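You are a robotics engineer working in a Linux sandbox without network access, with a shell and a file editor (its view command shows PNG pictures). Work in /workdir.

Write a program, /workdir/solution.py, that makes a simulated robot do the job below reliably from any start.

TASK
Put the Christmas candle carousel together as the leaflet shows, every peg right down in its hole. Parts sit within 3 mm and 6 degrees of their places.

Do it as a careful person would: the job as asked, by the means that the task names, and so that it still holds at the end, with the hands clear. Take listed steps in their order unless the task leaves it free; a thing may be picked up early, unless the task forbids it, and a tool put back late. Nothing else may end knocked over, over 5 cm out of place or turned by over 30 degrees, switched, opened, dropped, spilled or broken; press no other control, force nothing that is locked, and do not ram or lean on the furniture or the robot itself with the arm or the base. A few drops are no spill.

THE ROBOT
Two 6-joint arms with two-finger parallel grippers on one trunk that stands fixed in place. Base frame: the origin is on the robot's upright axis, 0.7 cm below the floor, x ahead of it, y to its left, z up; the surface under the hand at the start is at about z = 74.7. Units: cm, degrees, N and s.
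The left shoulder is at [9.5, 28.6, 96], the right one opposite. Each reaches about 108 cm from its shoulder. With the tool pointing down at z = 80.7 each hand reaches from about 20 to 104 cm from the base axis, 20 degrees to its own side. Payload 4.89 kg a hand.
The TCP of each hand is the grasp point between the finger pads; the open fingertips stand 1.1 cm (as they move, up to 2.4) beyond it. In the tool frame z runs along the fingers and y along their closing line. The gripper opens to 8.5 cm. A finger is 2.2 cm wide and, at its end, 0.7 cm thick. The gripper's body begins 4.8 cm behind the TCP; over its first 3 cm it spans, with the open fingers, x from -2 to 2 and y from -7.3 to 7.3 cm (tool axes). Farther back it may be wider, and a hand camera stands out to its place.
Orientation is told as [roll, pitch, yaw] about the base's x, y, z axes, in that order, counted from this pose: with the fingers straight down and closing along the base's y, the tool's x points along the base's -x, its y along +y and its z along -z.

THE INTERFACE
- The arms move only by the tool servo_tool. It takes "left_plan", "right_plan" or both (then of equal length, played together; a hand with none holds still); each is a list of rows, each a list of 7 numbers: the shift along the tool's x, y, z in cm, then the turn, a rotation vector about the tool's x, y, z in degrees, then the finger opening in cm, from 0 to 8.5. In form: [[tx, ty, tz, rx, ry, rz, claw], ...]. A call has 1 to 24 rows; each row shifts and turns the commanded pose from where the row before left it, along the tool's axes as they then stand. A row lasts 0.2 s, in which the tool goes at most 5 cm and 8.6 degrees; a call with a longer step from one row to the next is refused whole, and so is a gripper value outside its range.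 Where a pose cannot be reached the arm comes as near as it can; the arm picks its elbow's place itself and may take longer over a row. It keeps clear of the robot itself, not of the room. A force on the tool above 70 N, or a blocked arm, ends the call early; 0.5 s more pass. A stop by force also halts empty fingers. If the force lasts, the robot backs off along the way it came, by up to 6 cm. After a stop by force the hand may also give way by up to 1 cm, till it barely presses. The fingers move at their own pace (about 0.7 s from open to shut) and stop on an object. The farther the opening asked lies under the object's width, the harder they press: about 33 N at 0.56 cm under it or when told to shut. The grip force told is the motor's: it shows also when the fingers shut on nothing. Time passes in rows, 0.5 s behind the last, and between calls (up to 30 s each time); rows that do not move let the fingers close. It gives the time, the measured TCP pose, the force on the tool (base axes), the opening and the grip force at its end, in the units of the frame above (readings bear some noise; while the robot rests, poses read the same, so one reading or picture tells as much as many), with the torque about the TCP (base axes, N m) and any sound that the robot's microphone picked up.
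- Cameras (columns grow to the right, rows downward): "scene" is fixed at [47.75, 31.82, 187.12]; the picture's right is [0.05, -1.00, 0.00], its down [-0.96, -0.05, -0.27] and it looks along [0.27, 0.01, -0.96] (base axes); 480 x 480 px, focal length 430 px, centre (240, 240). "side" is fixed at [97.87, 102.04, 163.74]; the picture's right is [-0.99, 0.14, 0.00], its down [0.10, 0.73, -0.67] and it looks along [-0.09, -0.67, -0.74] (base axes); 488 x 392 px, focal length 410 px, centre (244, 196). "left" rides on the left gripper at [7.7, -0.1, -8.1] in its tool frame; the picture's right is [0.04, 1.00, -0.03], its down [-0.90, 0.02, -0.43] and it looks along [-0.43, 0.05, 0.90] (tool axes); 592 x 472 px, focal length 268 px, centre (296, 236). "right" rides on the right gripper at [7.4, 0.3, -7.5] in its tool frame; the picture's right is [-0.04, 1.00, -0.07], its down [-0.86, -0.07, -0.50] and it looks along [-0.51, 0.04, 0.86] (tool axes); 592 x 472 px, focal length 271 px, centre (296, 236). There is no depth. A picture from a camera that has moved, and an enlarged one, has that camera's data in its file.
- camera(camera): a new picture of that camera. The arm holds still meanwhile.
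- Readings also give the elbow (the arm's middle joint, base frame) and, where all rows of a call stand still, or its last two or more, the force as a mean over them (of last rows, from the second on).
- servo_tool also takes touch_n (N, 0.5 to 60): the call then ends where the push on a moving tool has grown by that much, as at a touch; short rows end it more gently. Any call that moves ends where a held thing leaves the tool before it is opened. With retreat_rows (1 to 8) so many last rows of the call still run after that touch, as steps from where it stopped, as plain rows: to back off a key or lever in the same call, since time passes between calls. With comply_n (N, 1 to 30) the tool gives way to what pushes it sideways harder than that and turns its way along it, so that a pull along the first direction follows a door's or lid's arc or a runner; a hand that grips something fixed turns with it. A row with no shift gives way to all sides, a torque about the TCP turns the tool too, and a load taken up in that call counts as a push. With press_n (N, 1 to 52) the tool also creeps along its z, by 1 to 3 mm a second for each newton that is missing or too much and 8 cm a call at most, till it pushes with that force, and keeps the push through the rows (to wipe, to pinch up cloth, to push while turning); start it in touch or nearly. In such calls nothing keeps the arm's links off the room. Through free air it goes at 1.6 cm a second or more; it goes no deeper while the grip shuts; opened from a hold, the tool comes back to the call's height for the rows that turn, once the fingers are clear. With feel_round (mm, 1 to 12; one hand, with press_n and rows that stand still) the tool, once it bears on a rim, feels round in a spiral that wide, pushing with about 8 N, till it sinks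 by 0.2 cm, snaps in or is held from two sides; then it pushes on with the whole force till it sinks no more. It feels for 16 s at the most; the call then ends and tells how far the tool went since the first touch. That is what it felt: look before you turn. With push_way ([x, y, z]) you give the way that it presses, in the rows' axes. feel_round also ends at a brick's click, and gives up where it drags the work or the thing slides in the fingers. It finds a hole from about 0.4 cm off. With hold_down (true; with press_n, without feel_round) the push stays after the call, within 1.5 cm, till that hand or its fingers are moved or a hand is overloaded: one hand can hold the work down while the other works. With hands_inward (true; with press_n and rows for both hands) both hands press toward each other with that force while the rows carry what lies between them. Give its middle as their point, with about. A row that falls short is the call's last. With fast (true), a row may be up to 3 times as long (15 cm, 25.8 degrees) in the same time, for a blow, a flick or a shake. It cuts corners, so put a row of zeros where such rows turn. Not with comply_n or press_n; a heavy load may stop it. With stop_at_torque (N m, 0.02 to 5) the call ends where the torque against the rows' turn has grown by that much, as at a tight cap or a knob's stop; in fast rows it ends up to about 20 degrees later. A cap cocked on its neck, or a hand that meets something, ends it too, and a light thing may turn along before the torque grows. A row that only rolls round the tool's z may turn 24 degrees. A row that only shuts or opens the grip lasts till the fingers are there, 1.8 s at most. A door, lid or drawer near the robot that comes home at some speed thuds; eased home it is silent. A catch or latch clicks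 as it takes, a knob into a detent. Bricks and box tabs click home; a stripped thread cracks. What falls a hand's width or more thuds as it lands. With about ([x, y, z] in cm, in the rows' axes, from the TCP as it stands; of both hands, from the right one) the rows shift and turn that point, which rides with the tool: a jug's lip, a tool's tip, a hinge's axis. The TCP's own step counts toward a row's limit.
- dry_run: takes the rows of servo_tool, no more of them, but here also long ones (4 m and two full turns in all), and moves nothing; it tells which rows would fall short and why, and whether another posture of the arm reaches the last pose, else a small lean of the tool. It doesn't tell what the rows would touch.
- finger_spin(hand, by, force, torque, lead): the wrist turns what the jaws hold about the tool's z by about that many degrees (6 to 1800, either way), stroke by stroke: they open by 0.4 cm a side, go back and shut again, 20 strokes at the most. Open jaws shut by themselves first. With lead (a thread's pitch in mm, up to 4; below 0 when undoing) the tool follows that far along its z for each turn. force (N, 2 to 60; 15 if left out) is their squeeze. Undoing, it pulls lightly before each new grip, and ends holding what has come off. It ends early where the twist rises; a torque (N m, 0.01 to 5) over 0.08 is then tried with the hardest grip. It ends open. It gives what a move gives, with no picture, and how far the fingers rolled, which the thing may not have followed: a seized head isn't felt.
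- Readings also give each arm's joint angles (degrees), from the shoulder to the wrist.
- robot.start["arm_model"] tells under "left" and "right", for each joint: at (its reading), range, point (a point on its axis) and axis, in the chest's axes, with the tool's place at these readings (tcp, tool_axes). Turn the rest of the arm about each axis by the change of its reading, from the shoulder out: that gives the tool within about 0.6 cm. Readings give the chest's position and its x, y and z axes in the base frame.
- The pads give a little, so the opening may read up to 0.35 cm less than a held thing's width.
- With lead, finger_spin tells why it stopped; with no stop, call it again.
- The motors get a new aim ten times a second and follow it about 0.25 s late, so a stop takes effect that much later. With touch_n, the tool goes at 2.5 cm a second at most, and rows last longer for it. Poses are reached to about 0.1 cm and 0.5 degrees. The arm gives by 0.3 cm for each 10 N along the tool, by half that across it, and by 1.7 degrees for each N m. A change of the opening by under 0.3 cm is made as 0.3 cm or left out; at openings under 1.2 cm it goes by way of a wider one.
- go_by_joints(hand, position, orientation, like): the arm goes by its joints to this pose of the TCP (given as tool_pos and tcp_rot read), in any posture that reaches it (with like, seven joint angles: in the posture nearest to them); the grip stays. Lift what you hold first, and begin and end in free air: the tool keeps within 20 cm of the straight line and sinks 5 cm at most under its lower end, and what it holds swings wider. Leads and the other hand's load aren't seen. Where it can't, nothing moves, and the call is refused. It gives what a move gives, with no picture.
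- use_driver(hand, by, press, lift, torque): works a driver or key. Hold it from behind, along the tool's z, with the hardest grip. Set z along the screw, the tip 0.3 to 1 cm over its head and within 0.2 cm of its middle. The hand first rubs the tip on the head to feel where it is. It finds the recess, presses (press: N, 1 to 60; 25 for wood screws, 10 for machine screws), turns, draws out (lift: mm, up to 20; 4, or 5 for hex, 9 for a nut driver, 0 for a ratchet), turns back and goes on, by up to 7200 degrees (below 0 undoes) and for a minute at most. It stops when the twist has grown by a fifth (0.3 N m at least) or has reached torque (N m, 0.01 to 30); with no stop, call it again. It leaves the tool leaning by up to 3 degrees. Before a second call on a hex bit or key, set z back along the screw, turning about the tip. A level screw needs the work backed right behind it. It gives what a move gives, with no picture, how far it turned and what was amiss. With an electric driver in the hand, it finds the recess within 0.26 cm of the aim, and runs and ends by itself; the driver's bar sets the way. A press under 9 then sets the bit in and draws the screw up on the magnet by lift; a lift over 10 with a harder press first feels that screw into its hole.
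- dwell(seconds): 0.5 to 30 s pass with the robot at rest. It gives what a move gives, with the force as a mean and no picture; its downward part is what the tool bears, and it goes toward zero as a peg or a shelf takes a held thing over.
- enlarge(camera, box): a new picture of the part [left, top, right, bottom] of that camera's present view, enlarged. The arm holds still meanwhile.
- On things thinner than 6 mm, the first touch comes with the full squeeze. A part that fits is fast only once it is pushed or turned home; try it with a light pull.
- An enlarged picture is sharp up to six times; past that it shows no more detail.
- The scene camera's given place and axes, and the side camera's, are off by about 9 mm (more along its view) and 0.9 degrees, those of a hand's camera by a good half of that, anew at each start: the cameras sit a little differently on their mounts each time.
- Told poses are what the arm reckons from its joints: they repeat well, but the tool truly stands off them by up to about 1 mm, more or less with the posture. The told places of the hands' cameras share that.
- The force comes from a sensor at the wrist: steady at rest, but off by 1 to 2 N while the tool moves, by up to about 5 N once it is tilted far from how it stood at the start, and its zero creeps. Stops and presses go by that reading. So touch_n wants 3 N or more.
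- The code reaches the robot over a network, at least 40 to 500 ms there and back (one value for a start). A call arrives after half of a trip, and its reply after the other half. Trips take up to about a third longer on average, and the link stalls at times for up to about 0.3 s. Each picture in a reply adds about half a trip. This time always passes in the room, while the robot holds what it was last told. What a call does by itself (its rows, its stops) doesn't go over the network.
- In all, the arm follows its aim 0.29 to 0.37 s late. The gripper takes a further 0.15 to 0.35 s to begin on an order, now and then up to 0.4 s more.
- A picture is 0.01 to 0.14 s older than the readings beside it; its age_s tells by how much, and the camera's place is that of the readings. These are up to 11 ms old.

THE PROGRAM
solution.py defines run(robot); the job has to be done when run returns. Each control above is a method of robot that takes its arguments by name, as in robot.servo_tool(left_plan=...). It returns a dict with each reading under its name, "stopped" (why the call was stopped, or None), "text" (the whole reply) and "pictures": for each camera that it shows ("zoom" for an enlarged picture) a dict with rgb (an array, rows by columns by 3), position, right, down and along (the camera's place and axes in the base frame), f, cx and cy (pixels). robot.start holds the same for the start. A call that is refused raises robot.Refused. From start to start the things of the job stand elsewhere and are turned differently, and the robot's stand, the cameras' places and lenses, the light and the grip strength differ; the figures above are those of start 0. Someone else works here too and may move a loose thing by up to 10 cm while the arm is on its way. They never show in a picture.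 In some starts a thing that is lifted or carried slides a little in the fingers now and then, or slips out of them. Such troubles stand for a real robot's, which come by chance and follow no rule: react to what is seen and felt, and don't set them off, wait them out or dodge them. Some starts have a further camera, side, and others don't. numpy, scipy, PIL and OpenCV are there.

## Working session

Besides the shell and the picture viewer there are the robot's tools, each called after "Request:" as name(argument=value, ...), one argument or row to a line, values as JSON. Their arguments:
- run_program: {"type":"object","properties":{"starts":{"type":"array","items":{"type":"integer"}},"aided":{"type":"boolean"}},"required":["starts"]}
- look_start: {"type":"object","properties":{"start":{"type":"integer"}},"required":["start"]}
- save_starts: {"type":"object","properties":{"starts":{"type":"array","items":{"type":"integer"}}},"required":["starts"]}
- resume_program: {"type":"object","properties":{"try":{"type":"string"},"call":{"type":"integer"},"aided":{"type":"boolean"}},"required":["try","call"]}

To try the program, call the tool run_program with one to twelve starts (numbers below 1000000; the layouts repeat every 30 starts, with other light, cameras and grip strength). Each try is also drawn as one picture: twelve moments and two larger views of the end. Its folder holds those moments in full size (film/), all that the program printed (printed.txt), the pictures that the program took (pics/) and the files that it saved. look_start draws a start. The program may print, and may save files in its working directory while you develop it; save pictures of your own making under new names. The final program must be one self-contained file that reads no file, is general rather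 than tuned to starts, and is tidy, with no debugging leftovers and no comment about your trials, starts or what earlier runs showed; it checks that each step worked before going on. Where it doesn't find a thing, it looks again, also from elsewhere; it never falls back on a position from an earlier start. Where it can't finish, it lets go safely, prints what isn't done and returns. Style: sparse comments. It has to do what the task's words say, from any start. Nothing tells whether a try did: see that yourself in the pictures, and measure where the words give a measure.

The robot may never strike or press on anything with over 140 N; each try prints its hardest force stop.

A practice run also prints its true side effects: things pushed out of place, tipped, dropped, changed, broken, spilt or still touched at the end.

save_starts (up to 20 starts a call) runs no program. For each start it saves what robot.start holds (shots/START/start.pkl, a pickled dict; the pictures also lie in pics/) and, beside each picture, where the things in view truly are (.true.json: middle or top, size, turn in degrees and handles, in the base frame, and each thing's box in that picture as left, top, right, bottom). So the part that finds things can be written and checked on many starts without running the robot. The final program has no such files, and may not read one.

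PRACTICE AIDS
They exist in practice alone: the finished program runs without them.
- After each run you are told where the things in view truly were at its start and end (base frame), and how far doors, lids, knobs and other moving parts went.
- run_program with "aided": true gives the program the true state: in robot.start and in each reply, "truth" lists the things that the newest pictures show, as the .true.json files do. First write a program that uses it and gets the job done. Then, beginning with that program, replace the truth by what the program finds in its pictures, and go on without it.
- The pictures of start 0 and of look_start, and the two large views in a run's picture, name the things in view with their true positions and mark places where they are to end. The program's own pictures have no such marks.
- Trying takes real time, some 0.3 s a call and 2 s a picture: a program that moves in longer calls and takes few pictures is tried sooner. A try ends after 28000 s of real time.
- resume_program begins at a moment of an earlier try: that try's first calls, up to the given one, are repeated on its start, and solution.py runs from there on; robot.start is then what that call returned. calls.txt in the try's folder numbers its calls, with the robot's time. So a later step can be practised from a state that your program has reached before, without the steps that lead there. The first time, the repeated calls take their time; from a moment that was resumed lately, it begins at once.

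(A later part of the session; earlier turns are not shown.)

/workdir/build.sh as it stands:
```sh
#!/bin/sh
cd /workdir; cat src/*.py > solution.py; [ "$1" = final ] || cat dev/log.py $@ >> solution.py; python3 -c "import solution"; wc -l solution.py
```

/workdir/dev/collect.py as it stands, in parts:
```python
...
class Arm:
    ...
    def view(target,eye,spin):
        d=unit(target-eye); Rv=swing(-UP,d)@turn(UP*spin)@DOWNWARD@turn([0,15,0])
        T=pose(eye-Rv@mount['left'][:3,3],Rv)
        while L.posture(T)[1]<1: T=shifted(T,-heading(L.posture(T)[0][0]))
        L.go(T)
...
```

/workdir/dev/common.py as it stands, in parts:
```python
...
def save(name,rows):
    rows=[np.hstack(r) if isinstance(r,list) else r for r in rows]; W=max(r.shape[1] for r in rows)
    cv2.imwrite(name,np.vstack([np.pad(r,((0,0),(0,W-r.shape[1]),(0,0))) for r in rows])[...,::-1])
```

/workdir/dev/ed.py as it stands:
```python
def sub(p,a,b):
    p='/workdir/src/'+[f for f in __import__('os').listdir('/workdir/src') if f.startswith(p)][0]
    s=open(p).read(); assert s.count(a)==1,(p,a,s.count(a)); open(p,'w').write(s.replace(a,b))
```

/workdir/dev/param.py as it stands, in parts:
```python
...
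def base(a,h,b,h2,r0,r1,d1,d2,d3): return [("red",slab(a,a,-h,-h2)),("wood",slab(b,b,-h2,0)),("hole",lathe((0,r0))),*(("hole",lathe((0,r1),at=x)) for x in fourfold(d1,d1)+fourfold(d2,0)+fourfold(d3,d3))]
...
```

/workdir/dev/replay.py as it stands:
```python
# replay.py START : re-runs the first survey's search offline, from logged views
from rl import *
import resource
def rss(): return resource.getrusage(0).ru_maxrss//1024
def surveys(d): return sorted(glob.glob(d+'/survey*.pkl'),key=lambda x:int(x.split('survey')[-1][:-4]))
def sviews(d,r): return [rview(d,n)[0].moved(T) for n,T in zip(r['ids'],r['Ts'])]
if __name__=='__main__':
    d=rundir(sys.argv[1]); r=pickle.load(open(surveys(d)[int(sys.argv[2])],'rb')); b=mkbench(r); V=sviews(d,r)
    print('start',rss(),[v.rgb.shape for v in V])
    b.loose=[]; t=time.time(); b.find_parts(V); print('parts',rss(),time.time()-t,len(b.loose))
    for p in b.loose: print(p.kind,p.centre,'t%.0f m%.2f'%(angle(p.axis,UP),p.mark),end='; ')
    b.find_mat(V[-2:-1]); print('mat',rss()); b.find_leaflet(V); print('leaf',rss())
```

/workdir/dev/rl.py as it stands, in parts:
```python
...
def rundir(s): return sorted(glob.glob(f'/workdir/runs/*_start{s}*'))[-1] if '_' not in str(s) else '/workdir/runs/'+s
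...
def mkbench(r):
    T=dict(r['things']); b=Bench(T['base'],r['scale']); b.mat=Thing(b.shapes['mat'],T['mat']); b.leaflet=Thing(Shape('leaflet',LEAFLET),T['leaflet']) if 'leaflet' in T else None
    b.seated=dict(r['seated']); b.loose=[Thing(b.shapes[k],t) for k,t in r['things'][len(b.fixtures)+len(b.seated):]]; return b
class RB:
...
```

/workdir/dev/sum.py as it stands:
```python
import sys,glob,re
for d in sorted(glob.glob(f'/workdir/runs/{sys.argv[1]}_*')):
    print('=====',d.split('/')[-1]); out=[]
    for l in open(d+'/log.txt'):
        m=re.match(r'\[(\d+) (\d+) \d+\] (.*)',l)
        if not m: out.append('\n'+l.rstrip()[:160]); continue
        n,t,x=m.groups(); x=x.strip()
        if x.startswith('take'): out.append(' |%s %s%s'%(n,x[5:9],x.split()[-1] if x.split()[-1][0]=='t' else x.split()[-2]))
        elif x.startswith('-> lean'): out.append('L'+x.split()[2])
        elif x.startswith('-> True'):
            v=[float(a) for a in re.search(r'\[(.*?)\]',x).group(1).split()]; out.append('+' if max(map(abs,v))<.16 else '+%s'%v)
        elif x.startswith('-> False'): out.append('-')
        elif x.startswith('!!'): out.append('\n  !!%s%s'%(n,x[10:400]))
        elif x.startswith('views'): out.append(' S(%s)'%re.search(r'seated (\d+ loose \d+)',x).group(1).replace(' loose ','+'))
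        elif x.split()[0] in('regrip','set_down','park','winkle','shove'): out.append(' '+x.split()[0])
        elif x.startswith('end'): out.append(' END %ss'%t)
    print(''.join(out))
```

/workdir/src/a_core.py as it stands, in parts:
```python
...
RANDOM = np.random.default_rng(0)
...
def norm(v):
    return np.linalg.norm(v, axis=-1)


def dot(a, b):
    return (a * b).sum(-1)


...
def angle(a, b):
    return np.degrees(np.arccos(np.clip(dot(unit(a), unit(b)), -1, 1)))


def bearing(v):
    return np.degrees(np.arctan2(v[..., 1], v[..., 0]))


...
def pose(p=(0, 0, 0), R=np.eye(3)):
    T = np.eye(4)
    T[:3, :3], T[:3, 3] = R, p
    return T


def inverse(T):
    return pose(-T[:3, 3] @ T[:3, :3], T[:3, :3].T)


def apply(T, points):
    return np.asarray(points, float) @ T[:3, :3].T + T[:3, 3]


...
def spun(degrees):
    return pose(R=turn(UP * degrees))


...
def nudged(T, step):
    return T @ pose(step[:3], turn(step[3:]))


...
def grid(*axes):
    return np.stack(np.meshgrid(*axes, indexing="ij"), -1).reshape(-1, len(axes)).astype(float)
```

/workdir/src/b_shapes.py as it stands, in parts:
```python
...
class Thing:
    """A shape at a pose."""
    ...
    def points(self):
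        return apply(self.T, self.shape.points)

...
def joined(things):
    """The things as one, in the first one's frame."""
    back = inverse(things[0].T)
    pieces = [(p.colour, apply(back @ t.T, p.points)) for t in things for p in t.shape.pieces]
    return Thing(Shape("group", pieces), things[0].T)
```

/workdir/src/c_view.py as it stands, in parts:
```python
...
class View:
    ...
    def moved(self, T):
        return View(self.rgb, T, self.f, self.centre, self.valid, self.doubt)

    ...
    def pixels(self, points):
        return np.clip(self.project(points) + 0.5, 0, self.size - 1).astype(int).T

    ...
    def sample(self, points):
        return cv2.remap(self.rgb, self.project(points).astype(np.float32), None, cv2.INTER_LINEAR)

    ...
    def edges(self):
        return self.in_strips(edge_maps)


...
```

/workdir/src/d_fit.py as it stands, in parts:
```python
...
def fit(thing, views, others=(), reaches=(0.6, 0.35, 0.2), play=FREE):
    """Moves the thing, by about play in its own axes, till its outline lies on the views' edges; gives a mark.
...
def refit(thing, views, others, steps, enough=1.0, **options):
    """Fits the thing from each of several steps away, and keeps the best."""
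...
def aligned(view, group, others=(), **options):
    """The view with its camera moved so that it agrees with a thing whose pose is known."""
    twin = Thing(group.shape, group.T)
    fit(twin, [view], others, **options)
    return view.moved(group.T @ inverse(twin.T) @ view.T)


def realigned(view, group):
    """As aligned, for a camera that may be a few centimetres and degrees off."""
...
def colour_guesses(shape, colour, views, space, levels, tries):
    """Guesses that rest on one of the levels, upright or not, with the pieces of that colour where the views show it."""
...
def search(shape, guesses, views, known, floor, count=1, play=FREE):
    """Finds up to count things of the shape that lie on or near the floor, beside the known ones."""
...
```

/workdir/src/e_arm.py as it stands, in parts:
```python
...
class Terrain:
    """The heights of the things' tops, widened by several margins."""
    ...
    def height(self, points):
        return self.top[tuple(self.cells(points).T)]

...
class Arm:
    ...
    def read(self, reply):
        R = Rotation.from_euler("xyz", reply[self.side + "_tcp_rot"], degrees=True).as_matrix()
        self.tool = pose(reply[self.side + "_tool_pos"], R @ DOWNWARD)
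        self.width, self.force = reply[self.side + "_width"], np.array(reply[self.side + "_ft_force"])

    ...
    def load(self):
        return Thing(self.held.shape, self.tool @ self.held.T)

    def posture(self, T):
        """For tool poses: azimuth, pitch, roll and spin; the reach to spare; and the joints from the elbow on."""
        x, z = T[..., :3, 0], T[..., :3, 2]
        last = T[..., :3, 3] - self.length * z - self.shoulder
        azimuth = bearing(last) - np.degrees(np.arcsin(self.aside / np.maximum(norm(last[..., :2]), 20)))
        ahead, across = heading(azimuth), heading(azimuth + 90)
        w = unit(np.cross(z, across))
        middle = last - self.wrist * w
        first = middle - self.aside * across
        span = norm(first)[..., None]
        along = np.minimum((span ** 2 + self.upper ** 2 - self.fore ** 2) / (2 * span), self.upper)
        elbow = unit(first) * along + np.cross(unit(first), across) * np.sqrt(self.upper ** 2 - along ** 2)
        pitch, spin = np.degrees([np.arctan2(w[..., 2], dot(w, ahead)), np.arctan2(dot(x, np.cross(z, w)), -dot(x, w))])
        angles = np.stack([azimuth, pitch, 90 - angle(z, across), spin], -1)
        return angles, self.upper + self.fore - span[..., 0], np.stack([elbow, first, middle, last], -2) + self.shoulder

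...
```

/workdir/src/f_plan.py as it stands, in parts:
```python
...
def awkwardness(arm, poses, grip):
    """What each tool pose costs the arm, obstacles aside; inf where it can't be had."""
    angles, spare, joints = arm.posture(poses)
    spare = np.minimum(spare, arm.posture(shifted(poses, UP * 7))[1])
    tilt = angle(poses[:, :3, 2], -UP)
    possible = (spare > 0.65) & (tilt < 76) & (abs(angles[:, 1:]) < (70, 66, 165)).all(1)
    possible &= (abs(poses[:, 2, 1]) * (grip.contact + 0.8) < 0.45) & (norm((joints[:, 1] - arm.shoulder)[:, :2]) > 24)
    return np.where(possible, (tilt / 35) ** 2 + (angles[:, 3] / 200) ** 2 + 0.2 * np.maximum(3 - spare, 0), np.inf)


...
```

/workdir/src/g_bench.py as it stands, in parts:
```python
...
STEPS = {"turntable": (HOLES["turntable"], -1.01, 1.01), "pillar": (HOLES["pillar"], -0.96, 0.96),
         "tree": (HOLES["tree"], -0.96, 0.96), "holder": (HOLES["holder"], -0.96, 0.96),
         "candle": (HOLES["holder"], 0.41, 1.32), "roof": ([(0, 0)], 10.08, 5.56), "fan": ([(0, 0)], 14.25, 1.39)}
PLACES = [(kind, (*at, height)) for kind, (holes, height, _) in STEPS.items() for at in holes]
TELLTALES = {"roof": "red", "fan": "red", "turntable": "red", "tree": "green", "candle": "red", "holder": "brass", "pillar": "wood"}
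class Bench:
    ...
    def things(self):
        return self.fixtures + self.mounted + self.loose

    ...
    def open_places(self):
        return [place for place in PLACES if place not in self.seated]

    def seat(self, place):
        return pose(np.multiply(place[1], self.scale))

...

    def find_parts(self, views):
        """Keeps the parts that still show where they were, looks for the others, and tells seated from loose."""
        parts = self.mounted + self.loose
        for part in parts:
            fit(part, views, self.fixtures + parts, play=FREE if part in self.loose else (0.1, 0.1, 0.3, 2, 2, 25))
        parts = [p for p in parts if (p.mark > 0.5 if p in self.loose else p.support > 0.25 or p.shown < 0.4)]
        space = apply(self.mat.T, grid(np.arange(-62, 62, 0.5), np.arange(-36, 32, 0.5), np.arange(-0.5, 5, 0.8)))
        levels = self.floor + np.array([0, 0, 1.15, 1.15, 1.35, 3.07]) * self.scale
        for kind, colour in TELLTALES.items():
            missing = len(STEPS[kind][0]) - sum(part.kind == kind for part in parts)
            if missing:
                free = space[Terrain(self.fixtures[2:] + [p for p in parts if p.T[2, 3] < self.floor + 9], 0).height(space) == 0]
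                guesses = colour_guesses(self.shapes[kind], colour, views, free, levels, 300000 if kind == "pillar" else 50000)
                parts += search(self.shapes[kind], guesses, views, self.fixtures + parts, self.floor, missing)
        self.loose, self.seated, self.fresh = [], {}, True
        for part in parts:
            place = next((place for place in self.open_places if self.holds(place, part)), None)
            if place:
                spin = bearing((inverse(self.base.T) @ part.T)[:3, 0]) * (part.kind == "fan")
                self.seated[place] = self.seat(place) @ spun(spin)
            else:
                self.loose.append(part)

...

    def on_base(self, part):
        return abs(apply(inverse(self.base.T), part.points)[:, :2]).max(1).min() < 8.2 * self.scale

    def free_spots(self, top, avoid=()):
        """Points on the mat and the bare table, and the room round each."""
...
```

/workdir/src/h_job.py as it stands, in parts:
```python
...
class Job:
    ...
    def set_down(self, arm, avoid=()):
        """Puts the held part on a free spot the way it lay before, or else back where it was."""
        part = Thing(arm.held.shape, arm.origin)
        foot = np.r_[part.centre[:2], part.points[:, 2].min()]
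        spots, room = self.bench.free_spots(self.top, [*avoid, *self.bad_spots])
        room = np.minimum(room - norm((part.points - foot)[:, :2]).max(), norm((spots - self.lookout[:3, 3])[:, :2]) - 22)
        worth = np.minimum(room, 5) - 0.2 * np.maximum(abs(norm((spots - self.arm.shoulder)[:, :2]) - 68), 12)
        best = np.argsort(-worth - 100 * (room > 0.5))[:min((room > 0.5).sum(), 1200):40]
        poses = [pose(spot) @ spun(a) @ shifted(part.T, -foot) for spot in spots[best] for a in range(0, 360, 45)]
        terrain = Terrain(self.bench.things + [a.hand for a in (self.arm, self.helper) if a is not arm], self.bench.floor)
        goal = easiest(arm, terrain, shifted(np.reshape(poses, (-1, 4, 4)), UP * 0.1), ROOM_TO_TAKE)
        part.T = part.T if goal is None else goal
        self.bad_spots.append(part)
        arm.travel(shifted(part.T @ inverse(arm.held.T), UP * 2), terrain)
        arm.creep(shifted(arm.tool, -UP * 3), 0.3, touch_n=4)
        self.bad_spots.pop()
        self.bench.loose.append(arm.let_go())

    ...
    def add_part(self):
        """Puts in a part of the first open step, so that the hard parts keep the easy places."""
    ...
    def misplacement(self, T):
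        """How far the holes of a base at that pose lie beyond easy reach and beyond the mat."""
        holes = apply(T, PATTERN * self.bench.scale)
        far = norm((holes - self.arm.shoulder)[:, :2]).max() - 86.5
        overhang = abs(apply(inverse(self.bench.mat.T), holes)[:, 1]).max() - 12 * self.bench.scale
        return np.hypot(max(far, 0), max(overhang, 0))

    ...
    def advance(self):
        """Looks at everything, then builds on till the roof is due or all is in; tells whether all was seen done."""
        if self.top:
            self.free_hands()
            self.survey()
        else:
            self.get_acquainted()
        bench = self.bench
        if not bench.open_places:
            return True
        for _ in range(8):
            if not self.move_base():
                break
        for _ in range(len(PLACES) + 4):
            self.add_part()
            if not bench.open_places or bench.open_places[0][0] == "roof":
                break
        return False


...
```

```bash
cd /workdir && python3 - <<'E'
import sys; sys.path.insert(0,'dev')
from ed import sub
sub('d','''    pivot = pose(points.mean(0), view.T[:3, :3])

    def agreement(tried):
        u, v = tried.pixels(points)
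        return view.edges[directions, v, u].mean()

    for spread in (1.4, 1, 0.7, 0.5, 0.3, 0.15):
        tries = [view.moved(nudged(pivot, step) @ inverse(pivot) @ view.T)
                 for step in RANDOM.normal(0, spread, (1000, 6)) * [1, 1, 0.7, 0.4, 0.4, 0.5]]
        view.T = max([view, *tries], key=agreement).T
    return aligned(view, group)
''','''    pivot, best = pose(points.mean(0), view.T[:3, :3]), view.T

    def agreement(T):
        u, v = view.moved(T).pixels(points)
        return view.edges[directions, v, u].mean()

    for spread in (1.4, 1, 0.7, 0.5, 0.3, 0.15):
        steps = RANDOM.normal(0, spread, (1000, 6)) * [1, 1, 0.7, 0.4, 0.4, 0.5]
        best = max([best] + [nudged(pivot, step) @ inverse(pivot) @ best for step in steps], key=agreement)
    return aligned(view.moved(best), group)
''')
sub('d','''def aligned(view, group, others=(), steps=(np.zeros(6),), **options):''','''def aligned(view, group, others=(), **options):''')
sub('d','''    refit(twin, [view], others, steps, **options)''','''    fit(twin, [view], others, **options)''')
sub('h','''        wide = (1.2, 0.8, 0.5, 0.3, 0.2)
        views.append(aligned(top.moved(drift @ top.T), joined(bench.fixtures), reaches=wide))
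''','''        views.append(realigned(top.moved(drift @ top.T), joined(bench.fixtures)))
''')
sub('h','''        views.append(aligned(side, joined([bench.mat, bench.base]), steps=grid([0], [0, -1, 1], [0, -1, 1], [0], [0], [0]),
                             reaches=wide[1:], play=(0.5, 1, 1, 0.5, 0.5, 0.5)))
''','''        views.append(realigned(side, joined([bench.mat, bench.base])))
''')
E
cat > /tmp/f.py <<'E'
import sys; sys.path.insert(0,'/workdir/dev')
from replay import *
rows=[]
for s in (110,129,122):
    d=rundir(s); r=pickle.load(open(surveys(d)[0],'rb')); b=mkbench(r); V=sviews(d,r); top=V[-2]
    j=Job(RB(d)); spots,room=b.free_spots(top)
    im=top.sample(spots.reshape(256,128,3)); L=norm((spots-j.arm.shoulder)[:,:2]).reshape(256,128); H=norm((spots-j.lookout[:3,3])[:,:2]).reshape(256,128)
    m=np.dstack([(room.reshape(256,128)>t)*255 for t in (1,4,7.7)]).astype('u1')
    for q in (im,m):
        q[abs(L-90)<.3]=(255,0,255); q[abs(H-22)<.3]=(0,255,0)
    rows.append([cv2.resize(q.transpose(1,0,2)[:,::-1],None,fx=2.4,fy=2.4) for q in (im,m)])
save('v/a.png',rows)
E
python3 /tmp/f.py
```

```text
(no output)
```

View /workdir/v/a.png

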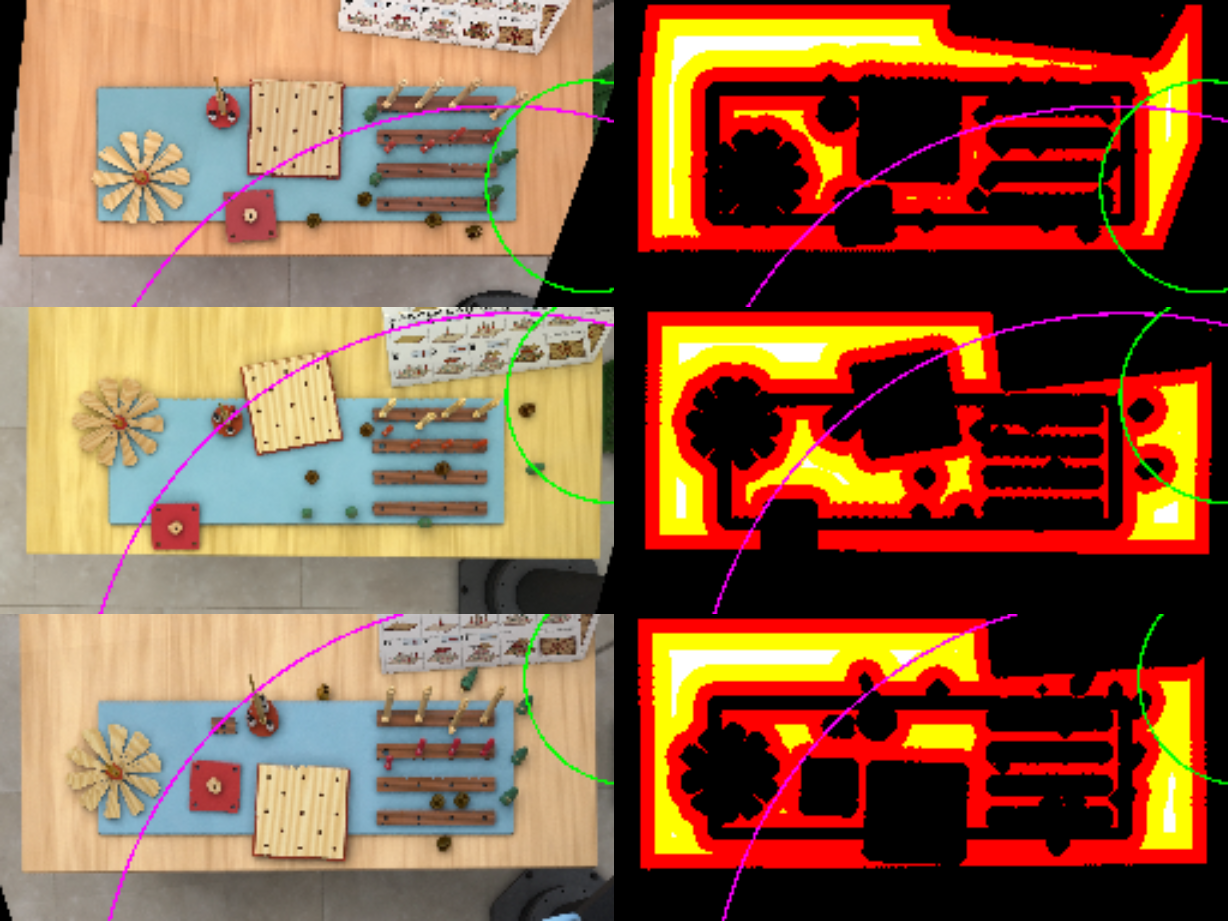

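```bash
cd /workdir && python3 - <<'E'
import sys; sys.path.insert(0,'dev')
from ed import sub
sub('h','''        room = np.minimum(room - norm((part.points - foot)[:, :2]).max(), norm((spots - self.lookout[:3, 3])[:, :2]) - 22)
        worth = np.minimum(room, 5) - 0.2 * np.maximum(abs(norm((spots - self.arm.shoulder)[:, :2]) - 68), 12)
''','''        room -= span(part.points - foot).max()
        worth = np.minimum(room, 5) - 0.2 * np.maximum(abs(span(spots - self.arm.shoulder) - 68), 12)
        worth += 0.25 * np.minimum(span(spots - self.lookout[:3, 3]), 24)
''')
sub('a','''def dot(a, b):''','''def span(v):
    """The level part of a length."""
    return norm(v[..., :2])


def dot(a, b):''')
sub('h','norm((holes - self.arm.shoulder)[:, :2])','span(holes - self.arm.shoulder)')
sub('f','norm((joints[:, 1] - arm.shoulder)[:, :2])','span(joints[:, 1] - arm.shoulder)')
sub('e','norm(last[..., :2])','span(last)')
sub('e','''        span = norm(first)[..., None]
        along = np.minimum((span ** 2 + self.upper ** 2 - self.fore ** 2) / (2 * span), self.upper)''','''        reach = norm(first)[..., None]
        along = np.minimum((reach ** 2 + self.upper ** 2 - self.fore ** 2) / (2 * reach), self.upper)''')
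sub('e','self.fore - span[..., 0]','self.fore - reach[..., 0]')
s=open('src/g_bench.py').read()
a=s.index('    def find_parts'); b=s.index('    def on_base')
s=s[:a]+'''    def find_seated(self, views):
        """Looks at each place in the carousel, the top ones first."""
        for place in PLACES[::-1]:
            known = place in self.seated
            part = Thing(self.shapes[place[0]], self.base.T @ self.seated.pop(place, self.seat(place)))
            spins = grid([0], [0], [0], [0], [0], [0, 12, 24] if part.kind == "fan" else [0])
            refit(part, views, self.things, spins, 0.5, play=(0.1, 0.1, 0.3, 2, 2, 25))
            if (part.support > (0.25 if known else 0.5)) if part.shown > 0.4 else known:
                self.note_if_seated(part)

    def note_if_seated(self, part):
        for place in [place for place in PLACES if place[0] == part.kind]:
            ideal = Thing(part.shape, self.base.T @ self.seat(place))
            tilt, spin = angle(ideal.axis, part.axis), bearing((inverse(ideal.T) @ part.T)[:3, 0])
            upright = tilt < 8 or part.kind == "pillar" and tilt > 172
            square = part.kind != "roof" or abs((spin + 45) % 90 - 45) < 6
            if upright and square and norm(ideal.centre - part.centre) < 0.55:
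                self.seated[place] = self.seat(place) @ spun(spin * (part.kind == "fan"))
                return True
        return False

    def find_parts(self, views):
        """Keeps the parts that still show where they were, looks for the others, and tells seated from loose."""
        self.loose = [part for part in self.loose if fit(part, views, self.things) > 0.5 and not self.note_if_seated(part)]
        self.find_seated(views)
        space = apply(self.mat.T, grid(np.arange(-62, 62, 0.5), np.arange(-36, 32, 0.5), np.arange(-0.5, 5, 0.8)))
        levels = self.floor + np.array([0, 0, 1.15, 1.15, 1.35, 3.07]) * self.scale
        for kind, colour in TELLTALES.items():
            missing = len(STEPS[kind][0]) - sum(thing.kind == kind for thing in self.things)
            if missing > 0:
                free = space[Terrain([t for t in self.things[2:] if t.T[2, 3] < self.floor + 9], 0).height(space) == 0]
                guesses = colour_guesses(self.shapes[kind], colour, views, free, levels, 300000 if kind == "pillar" else 50000)
                found = search(self.shapes[kind], guesses, views, self.things, self.floor, missing)
                self.loose += [part for part in found if not self.note_if_seated(part)]
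        self.fresh = True

'''+s[b:]
open('src/g_bench.py','w').write(s)
sub('h','''        for _ in range(len(PLACES) + 4):
            self.add_part()
            if not bench.open_places or bench.open_places[0][0] == "roof":
                break
        return False
''','''        progress = [len(bench.seated)]
        while progress.count(progress[-1]) < 5:
            self.add_part()
            progress.append(len(bench.seated))
            if not bench.open_places or bench.open_places[0][0] == "roof":
                break
        return False
''')
E
python3 dev/replay.py 139 0; echo; python3 dev/replay.py 129 2 | cut -c1-700; cat > /tmp/g.py <<'E'
import sys; sys.path.insert(0,'/workdir/dev')
from replay import *
for s,k in ((122,2),(122,3),(122,4),(131,3),(130,4)):
    d=rundir(s); r=pickle.load(open(surveys(d)[k],'rb')); b=mkbench(r); V=sviews(d,r); n=len(b.seated); b.seated={}
    t=time.time(); b.find_seated(V); m=len(b.seated); b.find_seated(V); print(s,n,m,len(b.seated),time.time()-t)
E
python3 /tmp/g.py; sed -n '/take fan/,/survey/p' runs/015_start122/log.txt | head -12 | cut -c1-330; ./build.sh
```

```text
start 141 [(944, 1184, 3), (944, 1184, 3), (944, 1184, 3), (944, 1184, 3), (944, 1184, 3), (1440, 1440, 3), (944, 1769, 3)]
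parts 376 20.859851121902466 19
roof [91.16 42.08 75.39] t1 m0.67; fan [109.77  45.88  76.55] t0 m0.69; turntable [91.44 14.44 82.51] t0 m0.60; tree [55.03 15.57 77.22] t0 m0.74; tree [51.42 -2.19 77.22] t0 m0.73; tree [79.4  10.57 77.18] t1 m0.73; tree [ 55.53 -16.03  74.01] t101 m0.65; candle [74.47 11.56 77.1 ] t2 m0.66; candle [59.83 -2.73 77.14] t2 m0.63; candle [63.12  3.51 77.28] t1 m0.53; candle [68.28  8.75 77.24] t1 m0.52; holder [51.03  3.08 75.51] t1 m0.70; holder [59.94 23.61 74.05] t47 m0.64; holder [42.51  7.09 74.02] t46 m0.60; holder [58.53  1.28 75.23] t49 m0.52; pillar [66.93 -1.84 80.2 ] t0 m0.71; pillar [80.55  4.56 80.19] t0 m0.68; pillar [74.32  1.9  80.41] t0 m0.68; pillar [64.55 -7.61 80.33] t0 m0.65; mat 376
leaf 376

start 137 [(960, 1440, 3), (944, 1769, 3), (944, 1184, 3), (944, 1184, 3), (944, 1184, 3), (944, 1184, 3), (944, 1184, 3)]
parts 362 21.001932859420776 19
roof [87.57 59.78 76.98] t12 m0.70; fan [111.15  52.88  78.15] t0 m0.66; turntable [95.58 36.62 84.09] t0 m0.68; tree [64.15 31.75 78.79] t0 m0.82; tree [70.45 38.45 78.8 ] t0 m0.81; tree [52.04 22.64 78.81] t0 m0.76; tree [44.06 -1.41 77.67] t0 m0.73; candle [64.85 12.74 78.68] t0 m0.69; candle [60.26  8.17 78.74] t1 m0.67; candle [55.72  3.58 78.68] t3 m0.66; candle [70.88 15.02 78.66] t1 m0.58; holder [53.65 -9.1  76.01] t1 m0.78; holder [74.06 17.54 77.15] t1 m0.72; holder [31.42 -0.9  76.05] t1 m0.71; holder [57.95 11.32 76.93] t47 m0.61; pillar [74.04 12.81 81.81] t0 m0.75; pillar [60.33 -1.09 81.83] t0 m0.74; pillar [66.93  9.03 81.65] t0 m0.77; pillar [64.9   3.55 81.83] t0 m0.74; ma
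leaf 362
122 17 17 17 3.344285726547241
122 18 18 18 3.283337354660034
122 19 18 19 2.502134323120117
131 19 18 19 2.536038398742676
130 3 3 3 3.1996700763702393
[432 627 986] take fan@[103.6  67.2  78.4] t0 
[436 632 992]    fit examine fan [129, 130] d [-0.02 -0.03 -0.05] [-0.  -0.1  0. ] sup 0.77 shown 1.86
[438 634 996]    fit take fan [129, 130, 131] d [-0.02 -0.02  0.03] [0.1 0.  0. ] sup 0.79 shown 2.76
[438 634 996]    fit take fan [131] d [-0.04 -0.01  0.04] [0.1 0.1 0.1] sup 0.84 shown 0.90
[440 638 999]    servo {'touch_n': 6}  F [1.2, 1.9, -0.3] w 3.16
[440 638 999] seize fan@[103.5  67.2  78.4] t0 
[441 639 1004]     left w 1.57 F [ 1.2  2.2 -0.1]
[441 639 1004]    -> lean 25 w 1.57 q [ 23.  25.  -5. -11.]
[442 642 1011]    servo {} stopped in row 10  F [1.5, 1.8, -0.2] w 0.76
[442 642 1011]    FULL stopped in row 10 (left hand): the held thing left the tool; the commanded pose is now the measured one
[442 642 1011] survey
[478 662 1050] take fan@[103.1  67.   78.5] t3 
1668 solution.py
```

Request:
run_program(
  starts=[140,169,178,133,135,137],
)

```text
start 140: the program ran to its end; ended at 1435 s after 803 calls; force stops 1, the hardest at 74 N; side effects: none; picture: runs/016_start140/film.png
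truly, at the start (base frame, cm): carousel fan middle [111.4, 40.8, 77.7], turned -170.0 degrees; carousel roof middle [89.9, 30.6, 76.5], turned -131.0 degrees; snowman turntable middle [109.0, 19.2, 83.9], turned -50.0 degrees; carousel base middle [95.7, 11.4, 76.2], turned -48.0 degrees; carousel pillar middle [85.9, -5.7, 81.6], turned -70.0 degrees; candle holder middle [54.7, 0.5, 75.2], turned -139.0 degrees; carousel candle middle [79.3, 0.8, 78.5], turned -175.0 degrees; wooden fir tree middle [57.7, -7.7, 78.4], turned 101.0 degrees; carousel pillar middle [81.0, -10.6, 81.6], turned -154.0 degrees; candle holder middle [79.9, 22.1, 76.6], turned 174.0 degrees; carousel candle middle [73.9, -4.8, 78.5], turned 140.0 degrees; wooden fir tree middle [76.7, 7.1, 78.4], turned -18.0 degrees; carousel pillar middle [76.1, -15.4, 81.6], turned -135.0 degrees; candle holder middle [62.3, 4.6, 76.6], turned 48.0 degrees; carousel candle middle [71.3, -10.5, 78.5], turned -135.0 degrees; wooden fir tree middle [87.0, -1.8, 78.4], turned 37.0 degrees
truly, at the end (base frame, cm): carousel fan middle [111.4, 40.8, 77.7], turned -170.0 degrees; carousel roof middle [65.0, -25.6, 75.3], turned 154.0 degrees; snowman turntable middle [81.5, 17.1, 84.7], turned -53.0 degrees; carousel base middle [81.4, 17.1, 76.2], turned -48.0 degrees; carousel pillar middle [75.8, 17.5, 82.3], turned -62.0 degrees; candle holder middle [82.1, 27.3, 77.6], turned -31.0 degrees; carousel candle middle [71.3, 17.7, 80.8], turned -116.0 degrees; wooden fir tree middle [86.9, 21.9, 79.3], turned -4.0 degrees; carousel pillar middle [81.1, 11.5, 82.3], turned -58.0 degrees; candle holder middle [91.6, 16.4, 77.6], turned -148.0 degrees; carousel candle middle [82.0, 27.3, 80.8], turned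 102.0 degrees; wooden fir tree middle [76.5, 22.6, 79.3], turned 8.0 degrees; carousel pillar middle [81.8, 22.7, 82.3], turned -160.0 degrees; candle holder middle [80.8, 7.0, 77.6], turned 5.0 degrees; carousel candle middle [80.8, 7.0, 80.8], turned -174.0 degrees; wooden fir tree middle [86.3, 11.6, 79.3], turned -172.0 degrees
Looking again: the roof has slipped out of the fingers
Looking again: the fingers missed the roof
Looking again: the fingers missed the roof
Looking again: the fingers missed the roof
Looking again: the fingers missed the roof
Looking again: the fingers missed the roof
Looking again: the fingers missed the roof
Not done: roof, fan

start 169: the program ran to its end; ended at 875 s after 510 calls; force stops 0; side effects: none; picture: runs/016_start169/film.png
truly, at the start (base frame, cm): carousel fan middle [109.7, 45.8, 76.7], turned -143.0 degrees; carousel roof middle [91.1, 42.0, 75.6], turned 148.0 degrees; snowman turntable middle [91.3, 14.4, 82.7], turned -73.0 degrees; carousel base middle [76.3, 28.3, 75.3], turned -130.0 degrees; carousel pillar middle [80.4, 4.6, 80.4], turned -46.0 degrees; candle holder middle [59.6, 23.9, 74.3], turned -117.0 degrees; carousel candle middle [74.4, 11.5, 77.5], turned -138.0 degrees; wooden fir tree middle [56.8, -14.7, 74.2], turned 129.0 degrees; carousel pillar middle [74.2, 1.9, 80.6], turned 47.0 degrees; candle holder middle [51.0, 3.1, 75.7], turned -146.0 degrees; carousel candle middle [68.1, 8.8, 77.5], turned 171.0 degrees; wooden fir tree middle [79.3, 10.6, 77.4], turned 0.0 degrees; carousel pillar middle [66.8, -1.8, 80.4], turned 13.0 degrees; candle holder middle [58.6, 1.1, 75.4], turned -156.0 degrees; carousel candle middle [63.0, 3.5, 77.5], turned 163.0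 degrees; wooden fir tree middle [51.4, -2.2, 77.4], turned -36.0 degrees
truly, at the end (base frame, cm): carousel fan middle [78.7, 26.3, 93.1], turned -131.0 degrees; carousel roof middle [78.6, 26.3, 87.7], turned 139.0 degrees; snowman turntable middle [78.6, 26.3, 83.6], turned -71.0 degrees; carousel base middle [78.6, 26.3, 75.3], turned -131.0 degrees; carousel pillar middle [84.0, 26.7, 81.3], turned -29.0 degrees; candle holder middle [88.5, 27.1, 76.6], turned -38.0 degrees; carousel candle middle [77.9, 36.3, 79.8], turned 171.0 degrees; wooden fir tree middle [73.8, 20.8, 78.4], turned -38.0 degrees; carousel pillar middle [78.1, 31.8, 81.3], turned 6.0 degrees; candle holder middle [77.8, 36.3, 76.6], turned 167.0 degrees; carousel candle middle [68.6, 25.5, 79.8], turned -174.0 degrees; wooden fir tree middle [84.1, 21.5, 78.4], turned 176.0 degrees; carousel pillar middle [73.2, 25.9, 81.3], turned 35.0 degrees; candle holder middle [68.6, 25.5, 76.6], turned -125.0 degrees; carousel candle middle [88.6, 27.1, 79.8], turned 156.0 degrees; wooden fir tree middle [83.2, 31.8, 78.4], turned -91.0 degrees
The carousel is complete.

start 178: the program ran to its end; ended at 628 s after 461 calls; force stops 0; side effects: none; picture: runs/016_start178/film.png
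truly, at the start (base frame, cm): carousel fan middle [108.2, 47.7, 78.4], turned 11.0 degrees; carousel roof middle [83.2, 53.9, 77.1], turned 157.0 degrees; snowman turntable middle [100.5, 29.1, 83.1], turned 131.0 degrees; carousel base middle [86.5, 23.3, 77.0], turned 136.0 degrees; carousel pillar middle [72.9, 13.0, 81.9], turned 79.0 degrees; candle holder middle [52.8, 25.0, 76.2], turned -44.0 degrees; carousel candle middle [69.8, 15.4, 79.1], turned -148.0 degrees; wooden fir tree middle [70.7, 38.3, 79.0], turned -7.0 degrees; carousel pillar middle [70.9, 3.5, 81.9], turned 26.0 degrees; candle holder middle [50.2, -1.1, 77.3], turned -17.0 degrees; carousel candle middle [65.1, 10.7, 79.1], turned -29.0 degrees; wooden fir tree middle [62.4, 28.7, 79.0], turned -107.0 degrees; carousel pillar middle [65.2, 1.3, 82.1], turned -77.0 degrees; candle holder middle [48.3, 20.2, 76.0], turned 123.0 degrees; carousel candle middle [60.5, 6.0, 79.1], turned -53.0 degrees; wooden fir tree middle [58.4, 30.6, 77.9], turned -173.0 degrees
truly, at the end (base frame, cm): carousel fan middle [81.4, 28.4, 94.4], turned 10.0 degrees; carousel roof middle [81.5, 28.3, 89.1], turned 136.0 degrees; snowman turntable middle [81.4, 28.3, 85.1], turned 131.0 degrees; carousel base middle [81.4, 28.3, 77.0], turned 136.0 degrees; carousel pillar middle [81.5, 22.9, 82.9], turned 13.0 degrees; candle holder middle [91.1, 28.4, 78.3], turned -62.0 degrees; carousel candle middle [81.3, 38.0, 81.4], turned -83.0 degrees; wooden fir tree middle [86.3, 33.3, 80.0], turned -150.0 degrees; carousel pillar middle [86.8, 28.4, 82.9], turned 39.0 degrees; candle holder middle [71.7, 28.1, 78.3], turned -4.0 degrees; carousel candle middle [71.7, 28.1, 81.4], turned -9.0 degrees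; wooden fir tree middle [76.5, 23.2, 80.0], turned -74.0 degrees; carousel pillar middle [81.3, 33.7, 82.9], turned 8.0 degrees; candle holder middle [81.3, 38.0, 78.3], turned -108.0 degrees; carousel candle middle [91.1, 28.4, 81.4], turned -50.0 degrees; wooden fir tree middle [76.3, 33.2, 80.0], turned -168.0 degrees
The carousel is complete.

start 133: the program ran to its end; ended at 716 s after 495 calls; force stops 0; side effects: none; picture: runs/016_start133/film.png
truly, at the start (base frame, cm): carousel fan middle [109.1, 59.9, 78.3], turned -163.0 degrees; carousel roof middle [88.1, 56.2, 77.2], turned -14.0 degrees; snowman turntable middle [94.7, 41.8, 84.5], turned 103.0 degrees; carousel base middle [79.4, 32.7, 76.9], turned -133.0 degrees; carousel pillar middle [74.2, 14.3, 82.0], turned -116.0 degrees; candle holder middle [40.2, 21.1, 76.1], turned -108.0 degrees; carousel candle middle [67.6, 20.9, 79.1], turned -113.0 degrees; wooden fir tree middle [65.9, 23.8, 79.0], turned -146.0 degrees; carousel pillar middle [65.7, 12.4, 82.0], turned 167.0 degrees; candle holder middle [71.6, 44.3, 77.3], turned 167.0 degrees; carousel candle middle [62.8, 15.9, 79.1], turned 52.0 degrees; wooden fir tree middle [50.7, 30.9, 75.9], turned 43.0 degrees; carousel pillar middle [63.1, 6.2, 82.2], turned -70.0 degrees; candle holder middle [50.1, 16.8, 77.3], turned -83.0 degrees; carousel candle middle [55.7, 11.4, 79.1], turned 159.0 degrees; wooden fir tree middle [64.8, 39.0, 79.0], turned 168.0 degrees
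truly, at the end (base frame, cm): carousel fan middle [79.5, 32.7, 94.9], turned -169.0 degrees; carousel roof middle [79.4, 32.8, 89.4], turned -43.0 degrees; snowman turntable middle [79.5, 32.7, 85.3], turned 102.0 degrees; carousel base middle [79.4, 32.7, 76.9], turned -133.0 degrees; carousel pillar middle [73.9, 32.5, 83.0], turned -103.0 degrees; candle holder middle [69.3, 32.4, 78.2], turned 29.0 degrees; carousel candle middle [69.4, 32.4, 81.5], turned -102.0 degrees; wooden fir tree middle [84.4, 38.1, 80.0], turned 107.0 degrees; carousel pillar middle [79.6, 27.1, 83.0], turned 110.0 degrees; candle holder middle [79.7, 22.5, 78.2], turned -106.0 degrees; carousel candle middle [89.5, 33.0, 81.5], turned 87.0 degrees; wooden fir tree middle [74.4, 27.4, 80.0], turned -34.0 degrees; carousel pillar middle [85.0, 32.8, 83.0], turned -49.0 degrees; candle holder middle [89.6, 33.0, 78.2], turned -36.0 degrees; carousel candle middle [79.1, 42.9, 81.5], turned -124.0 degrees; wooden fir tree middle [84.7, 27.7, 80.0], turned -67.0 degrees
The carousel is complete.

start 135: the program ran to its end; ended at 657 s after 459 calls; force stops 0; side effects: none; picture: runs/016_start135/film.png
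truly, at the start (base frame, cm): carousel fan middle [106.1, 55.6, 77.9], turned 96.0 degrees; carousel roof middle [84.7, 55.9, 76.7], turned -148.0 degrees; snowman turntable middle [93.9, 40.4, 83.8], turned -163.0 degrees; carousel base middle [80.5, 31.4, 76.4], turned -142.0 degrees; carousel pillar middle [72.9, 15.1, 81.5], turned 47.0 degrees; candle holder middle [75.4, 50.0, 75.4], turned -166.0 degrees; carousel candle middle [69.9, 18.2, 78.7], turned -138.0 degrees; wooden fir tree middle [45.3, 25.3, 75.4], turned 27.0 degrees; carousel pillar middle [69.9, 8.6, 81.7], turned -79.0 degrees; candle holder middle [39.8, 9.6, 75.4], turned 144.0 degrees; carousel candle middle [65.1, 13.4, 78.7], turned -8.0 degrees; wooden fir tree middle [64.4, -8.8, 75.5], turned -135.0 degrees; carousel pillar middle [62.5, 5.3, 81.5], turned -18.0 degrees; candle holder middle [53.9, -5.2, 75.7], turned -126.0 degrees; carousel candle middle [60.3, 8.7, 78.7], turned 57.0 degrees; wooden fir tree middle [61.8, 31.6, 78.6], turned -73.0 degrees
truly, at the end (base frame, cm): carousel fan middle [80.5, 31.4, 94.2], turned 74.0 degrees; carousel roof middle [80.4, 31.4, 88.8], turned -142.0 degrees; snowman turntable middle [80.5, 31.4, 84.8], turned -171.0 degrees; carousel base middle [80.5, 31.4, 76.4], turned -142.0 degrees; carousel pillar middle [75.0, 32.0, 82.5], turned 71.0 degrees; candle holder middle [79.3, 21.5, 77.8], turned 123.0 degrees; carousel candle middle [81.7, 41.2, 81.0], turned -68.0 degrees; wooden fir tree middle [76.0, 37.1, 79.5], turned -75.0 degrees; carousel pillar middle [81.1, 36.8, 82.5], turned 1.0 degrees; candle holder middle [81.7, 41.2, 77.8], turned 177.0 degrees; carousel candle middle [70.7, 32.6, 81.0], turned 11.0 degrees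; wooden fir tree middle [74.8, 27.0, 79.5], turned -86.0 degrees; carousel pillar middle [79.8, 26.0, 82.5], turned 70.0 degrees; candle holder middle [90.4, 30.2, 77.8], turned -93.0 degrees; carousel candle middle [79.3, 21.5, 81.0], turned 162.0 degrees; wooden fir tree middle [86.2, 35.8, 79.5], turned 136.0 degrees
The carousel is complete.

start 137: the program ran to its end; ended at 837 s after 488 calls; force stops 0; side effects: none; picture: runs/016_start137/film.png
truly, at the start (base frame, cm): carousel fan middle [110.3, 47.0, 76.9], turned -93.0 degrees; carousel roof middle [87.7, 43.2, 75.7], turned 155.0 degrees; snowman turntable middle [103.3, 23.3, 81.7], turned -171.0 degrees; carousel base middle [81.8, 22.0, 75.4], turned -144.0 degrees; carousel pillar middle [74.5, 5.7, 80.7], turned -141.0 degrees; candle holder middle [60.1, 7.9, 75.8], turned -2.0 degrees; carousel candle middle [70.2, 10.9, 77.6], turned -99.0 degrees; wooden fir tree middle [73.2, 33.7, 77.5], turned -36.0 degrees; carousel pillar middle [67.3, 3.2, 80.5], turned 174.0 degrees; candle holder middle [67.0, 26.6, 75.8], turned 92.0 degrees; carousel candle middle [65.0, 6.6, 77.6], turned 124.0 degrees; wooden fir tree middle [55.8, -11.4, 77.5], turned -165.0 degrees; carousel pillar middle [64.6, -5.7, 80.5], turned -104.0 degrees; candle holder middle [47.1, -6.7, 74.7], turned 148.0 degrees; carousel candle middle [59.8, 2.4, 77.6], turned -169.0 degrees; wooden fir tree middle [62.9, -9.5, 76.4], turned 145.0 degrees
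truly, at the end (base frame, cm): carousel fan middle [80.2, 24.4, 93.2], turned -108.0 degrees; carousel roof middle [80.2, 24.4, 87.8], turned 126.0 degrees; snowman turntable middle [80.2, 24.5, 83.7], turned -159.0 degrees; carousel base middle [80.2, 24.4, 75.4], turned -144.0 degrees; carousel pillar middle [74.8, 25.3, 81.5], turned -125.0 degrees; candle holder middle [81.7, 34.2, 76.8], turned -37.0 degrees; carousel candle middle [78.5, 14.6, 80.0], turned -161.0 degrees; wooden fir tree middle [84.4, 18.6, 78.5], turned 113.0 degrees; carousel pillar middle [81.0, 29.8, 81.5], turned -98.0 degrees; candle holder middle [90.1, 22.8, 76.8], turned 66.0 degrees; carousel candle middle [90.1, 22.8, 80.0], turned 102.0 degrees; wooden fir tree middle [74.4, 20.2, 78.5], turned -86.0 degrees; carousel pillar middle [79.3, 19.1, 81.5], turned -12.0 degrees; candle holder middle [78.6, 14.6, 76.8], turned -97.0 degrees; carousel candle middle [81.7, 34.2, 80.0], turned 115.0 degrees; wooden fir tree middle [86.0, 28.6, 78.5], turned 58.0 degrees
The carousel is complete.
```

```bash
cd /workdir; python3 dev/sum.py 016 | sed -E 's/\|[0-9]+ (pill|cand|tree|hold)t[0-9]L[0-9]+\+ /./g' | cut -c1-1200
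```

```text
===== 016_start133
 S(0+19) |55 turnt0L10+ ......|162 treet100L85 regrip |181 treet71L35+ |198 treet109L95 regrip |216 treet71L35+ ..|263 holdt49L25+ |279 holdt109L100 regrip |297 holdt71L20-+[0.16, -0.05, 0.07] ....S(17+2) |423 rooft1L0+ |438 fan@t0L40+ S(19+0) END 716s
===== 016_start135
 S(0+19) |55 turnt0L5+ ......|161 treet91L85 regrip |179 treet71L35+ |196 treet100L90 regrip |214 treet71L35+ ..|261 holdt47L10+ |277 holdt51L25+ ....S(17+2) |390 rooft0L0+ |405 fan@t1L30+ S(19+0) END 657s
===== 016_start137
 S(0+19) park |55 treet0L0 set_down park |66 holdt1L0 set_down S(0+19) |121 turnt0L25+ .......|241 treet63L10+ ........S(17+2) |419 rooft1L0+ |434 fan@t0L35+ S(19+0) END 837s
===== 016_start140
 S(0+19) park |55 rooft1L0 set_down
  !!65 the roof has slipped out of the fingers S(0+19) park |106 holdt0L0 set_down S(0+19) park |164 treet1L10 set_down park |175 holdt1L0 set_down park |187 holdt1L0 set_down S(0+19) |245 turnt0L40+ ..........|411 holdt0L5+[-0.0, -0.03, 0.16] |426 holdt47L25+ ....S(17+2) |543 rooft0
  !!552 the fingers missed the roof S(17+2) |593 rooft0
  !!602 the fingers missed the roof S(17+2) |643 rooft0
  !!652 the fingers missed the roof S(17+2) |693 rooft0
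  !!702 the fingers missed the roof S(17+2) |743 rooft0
  !!752 the fingers missed the roof S(17+2) |793 rooft0
  !!802 the fingers missed the roof END 1435s
===== 016_start169
 S(0+19) park |55 treet0L0 set_down S(0+19) |112 turnt0L10+ .......|233 treet100L90 regrip |252 treet71L35-+ |277 holdt47L10+ .|307 holdt47L25+ |322 holdt48L50+ ....S(17+2) |438 rooft0L5+ |453 fan@t0L35+ S(19+0) END 875s
===== 016_start178
 S(0+19) S(0+19) |97 turnt0L20+ ..|141 pillt180L5+ ........|278 holdt47L25+ ....S(17+2) |392 rooft9L0+ |407 fan@t0L30+ S(19+0) END 628s
```

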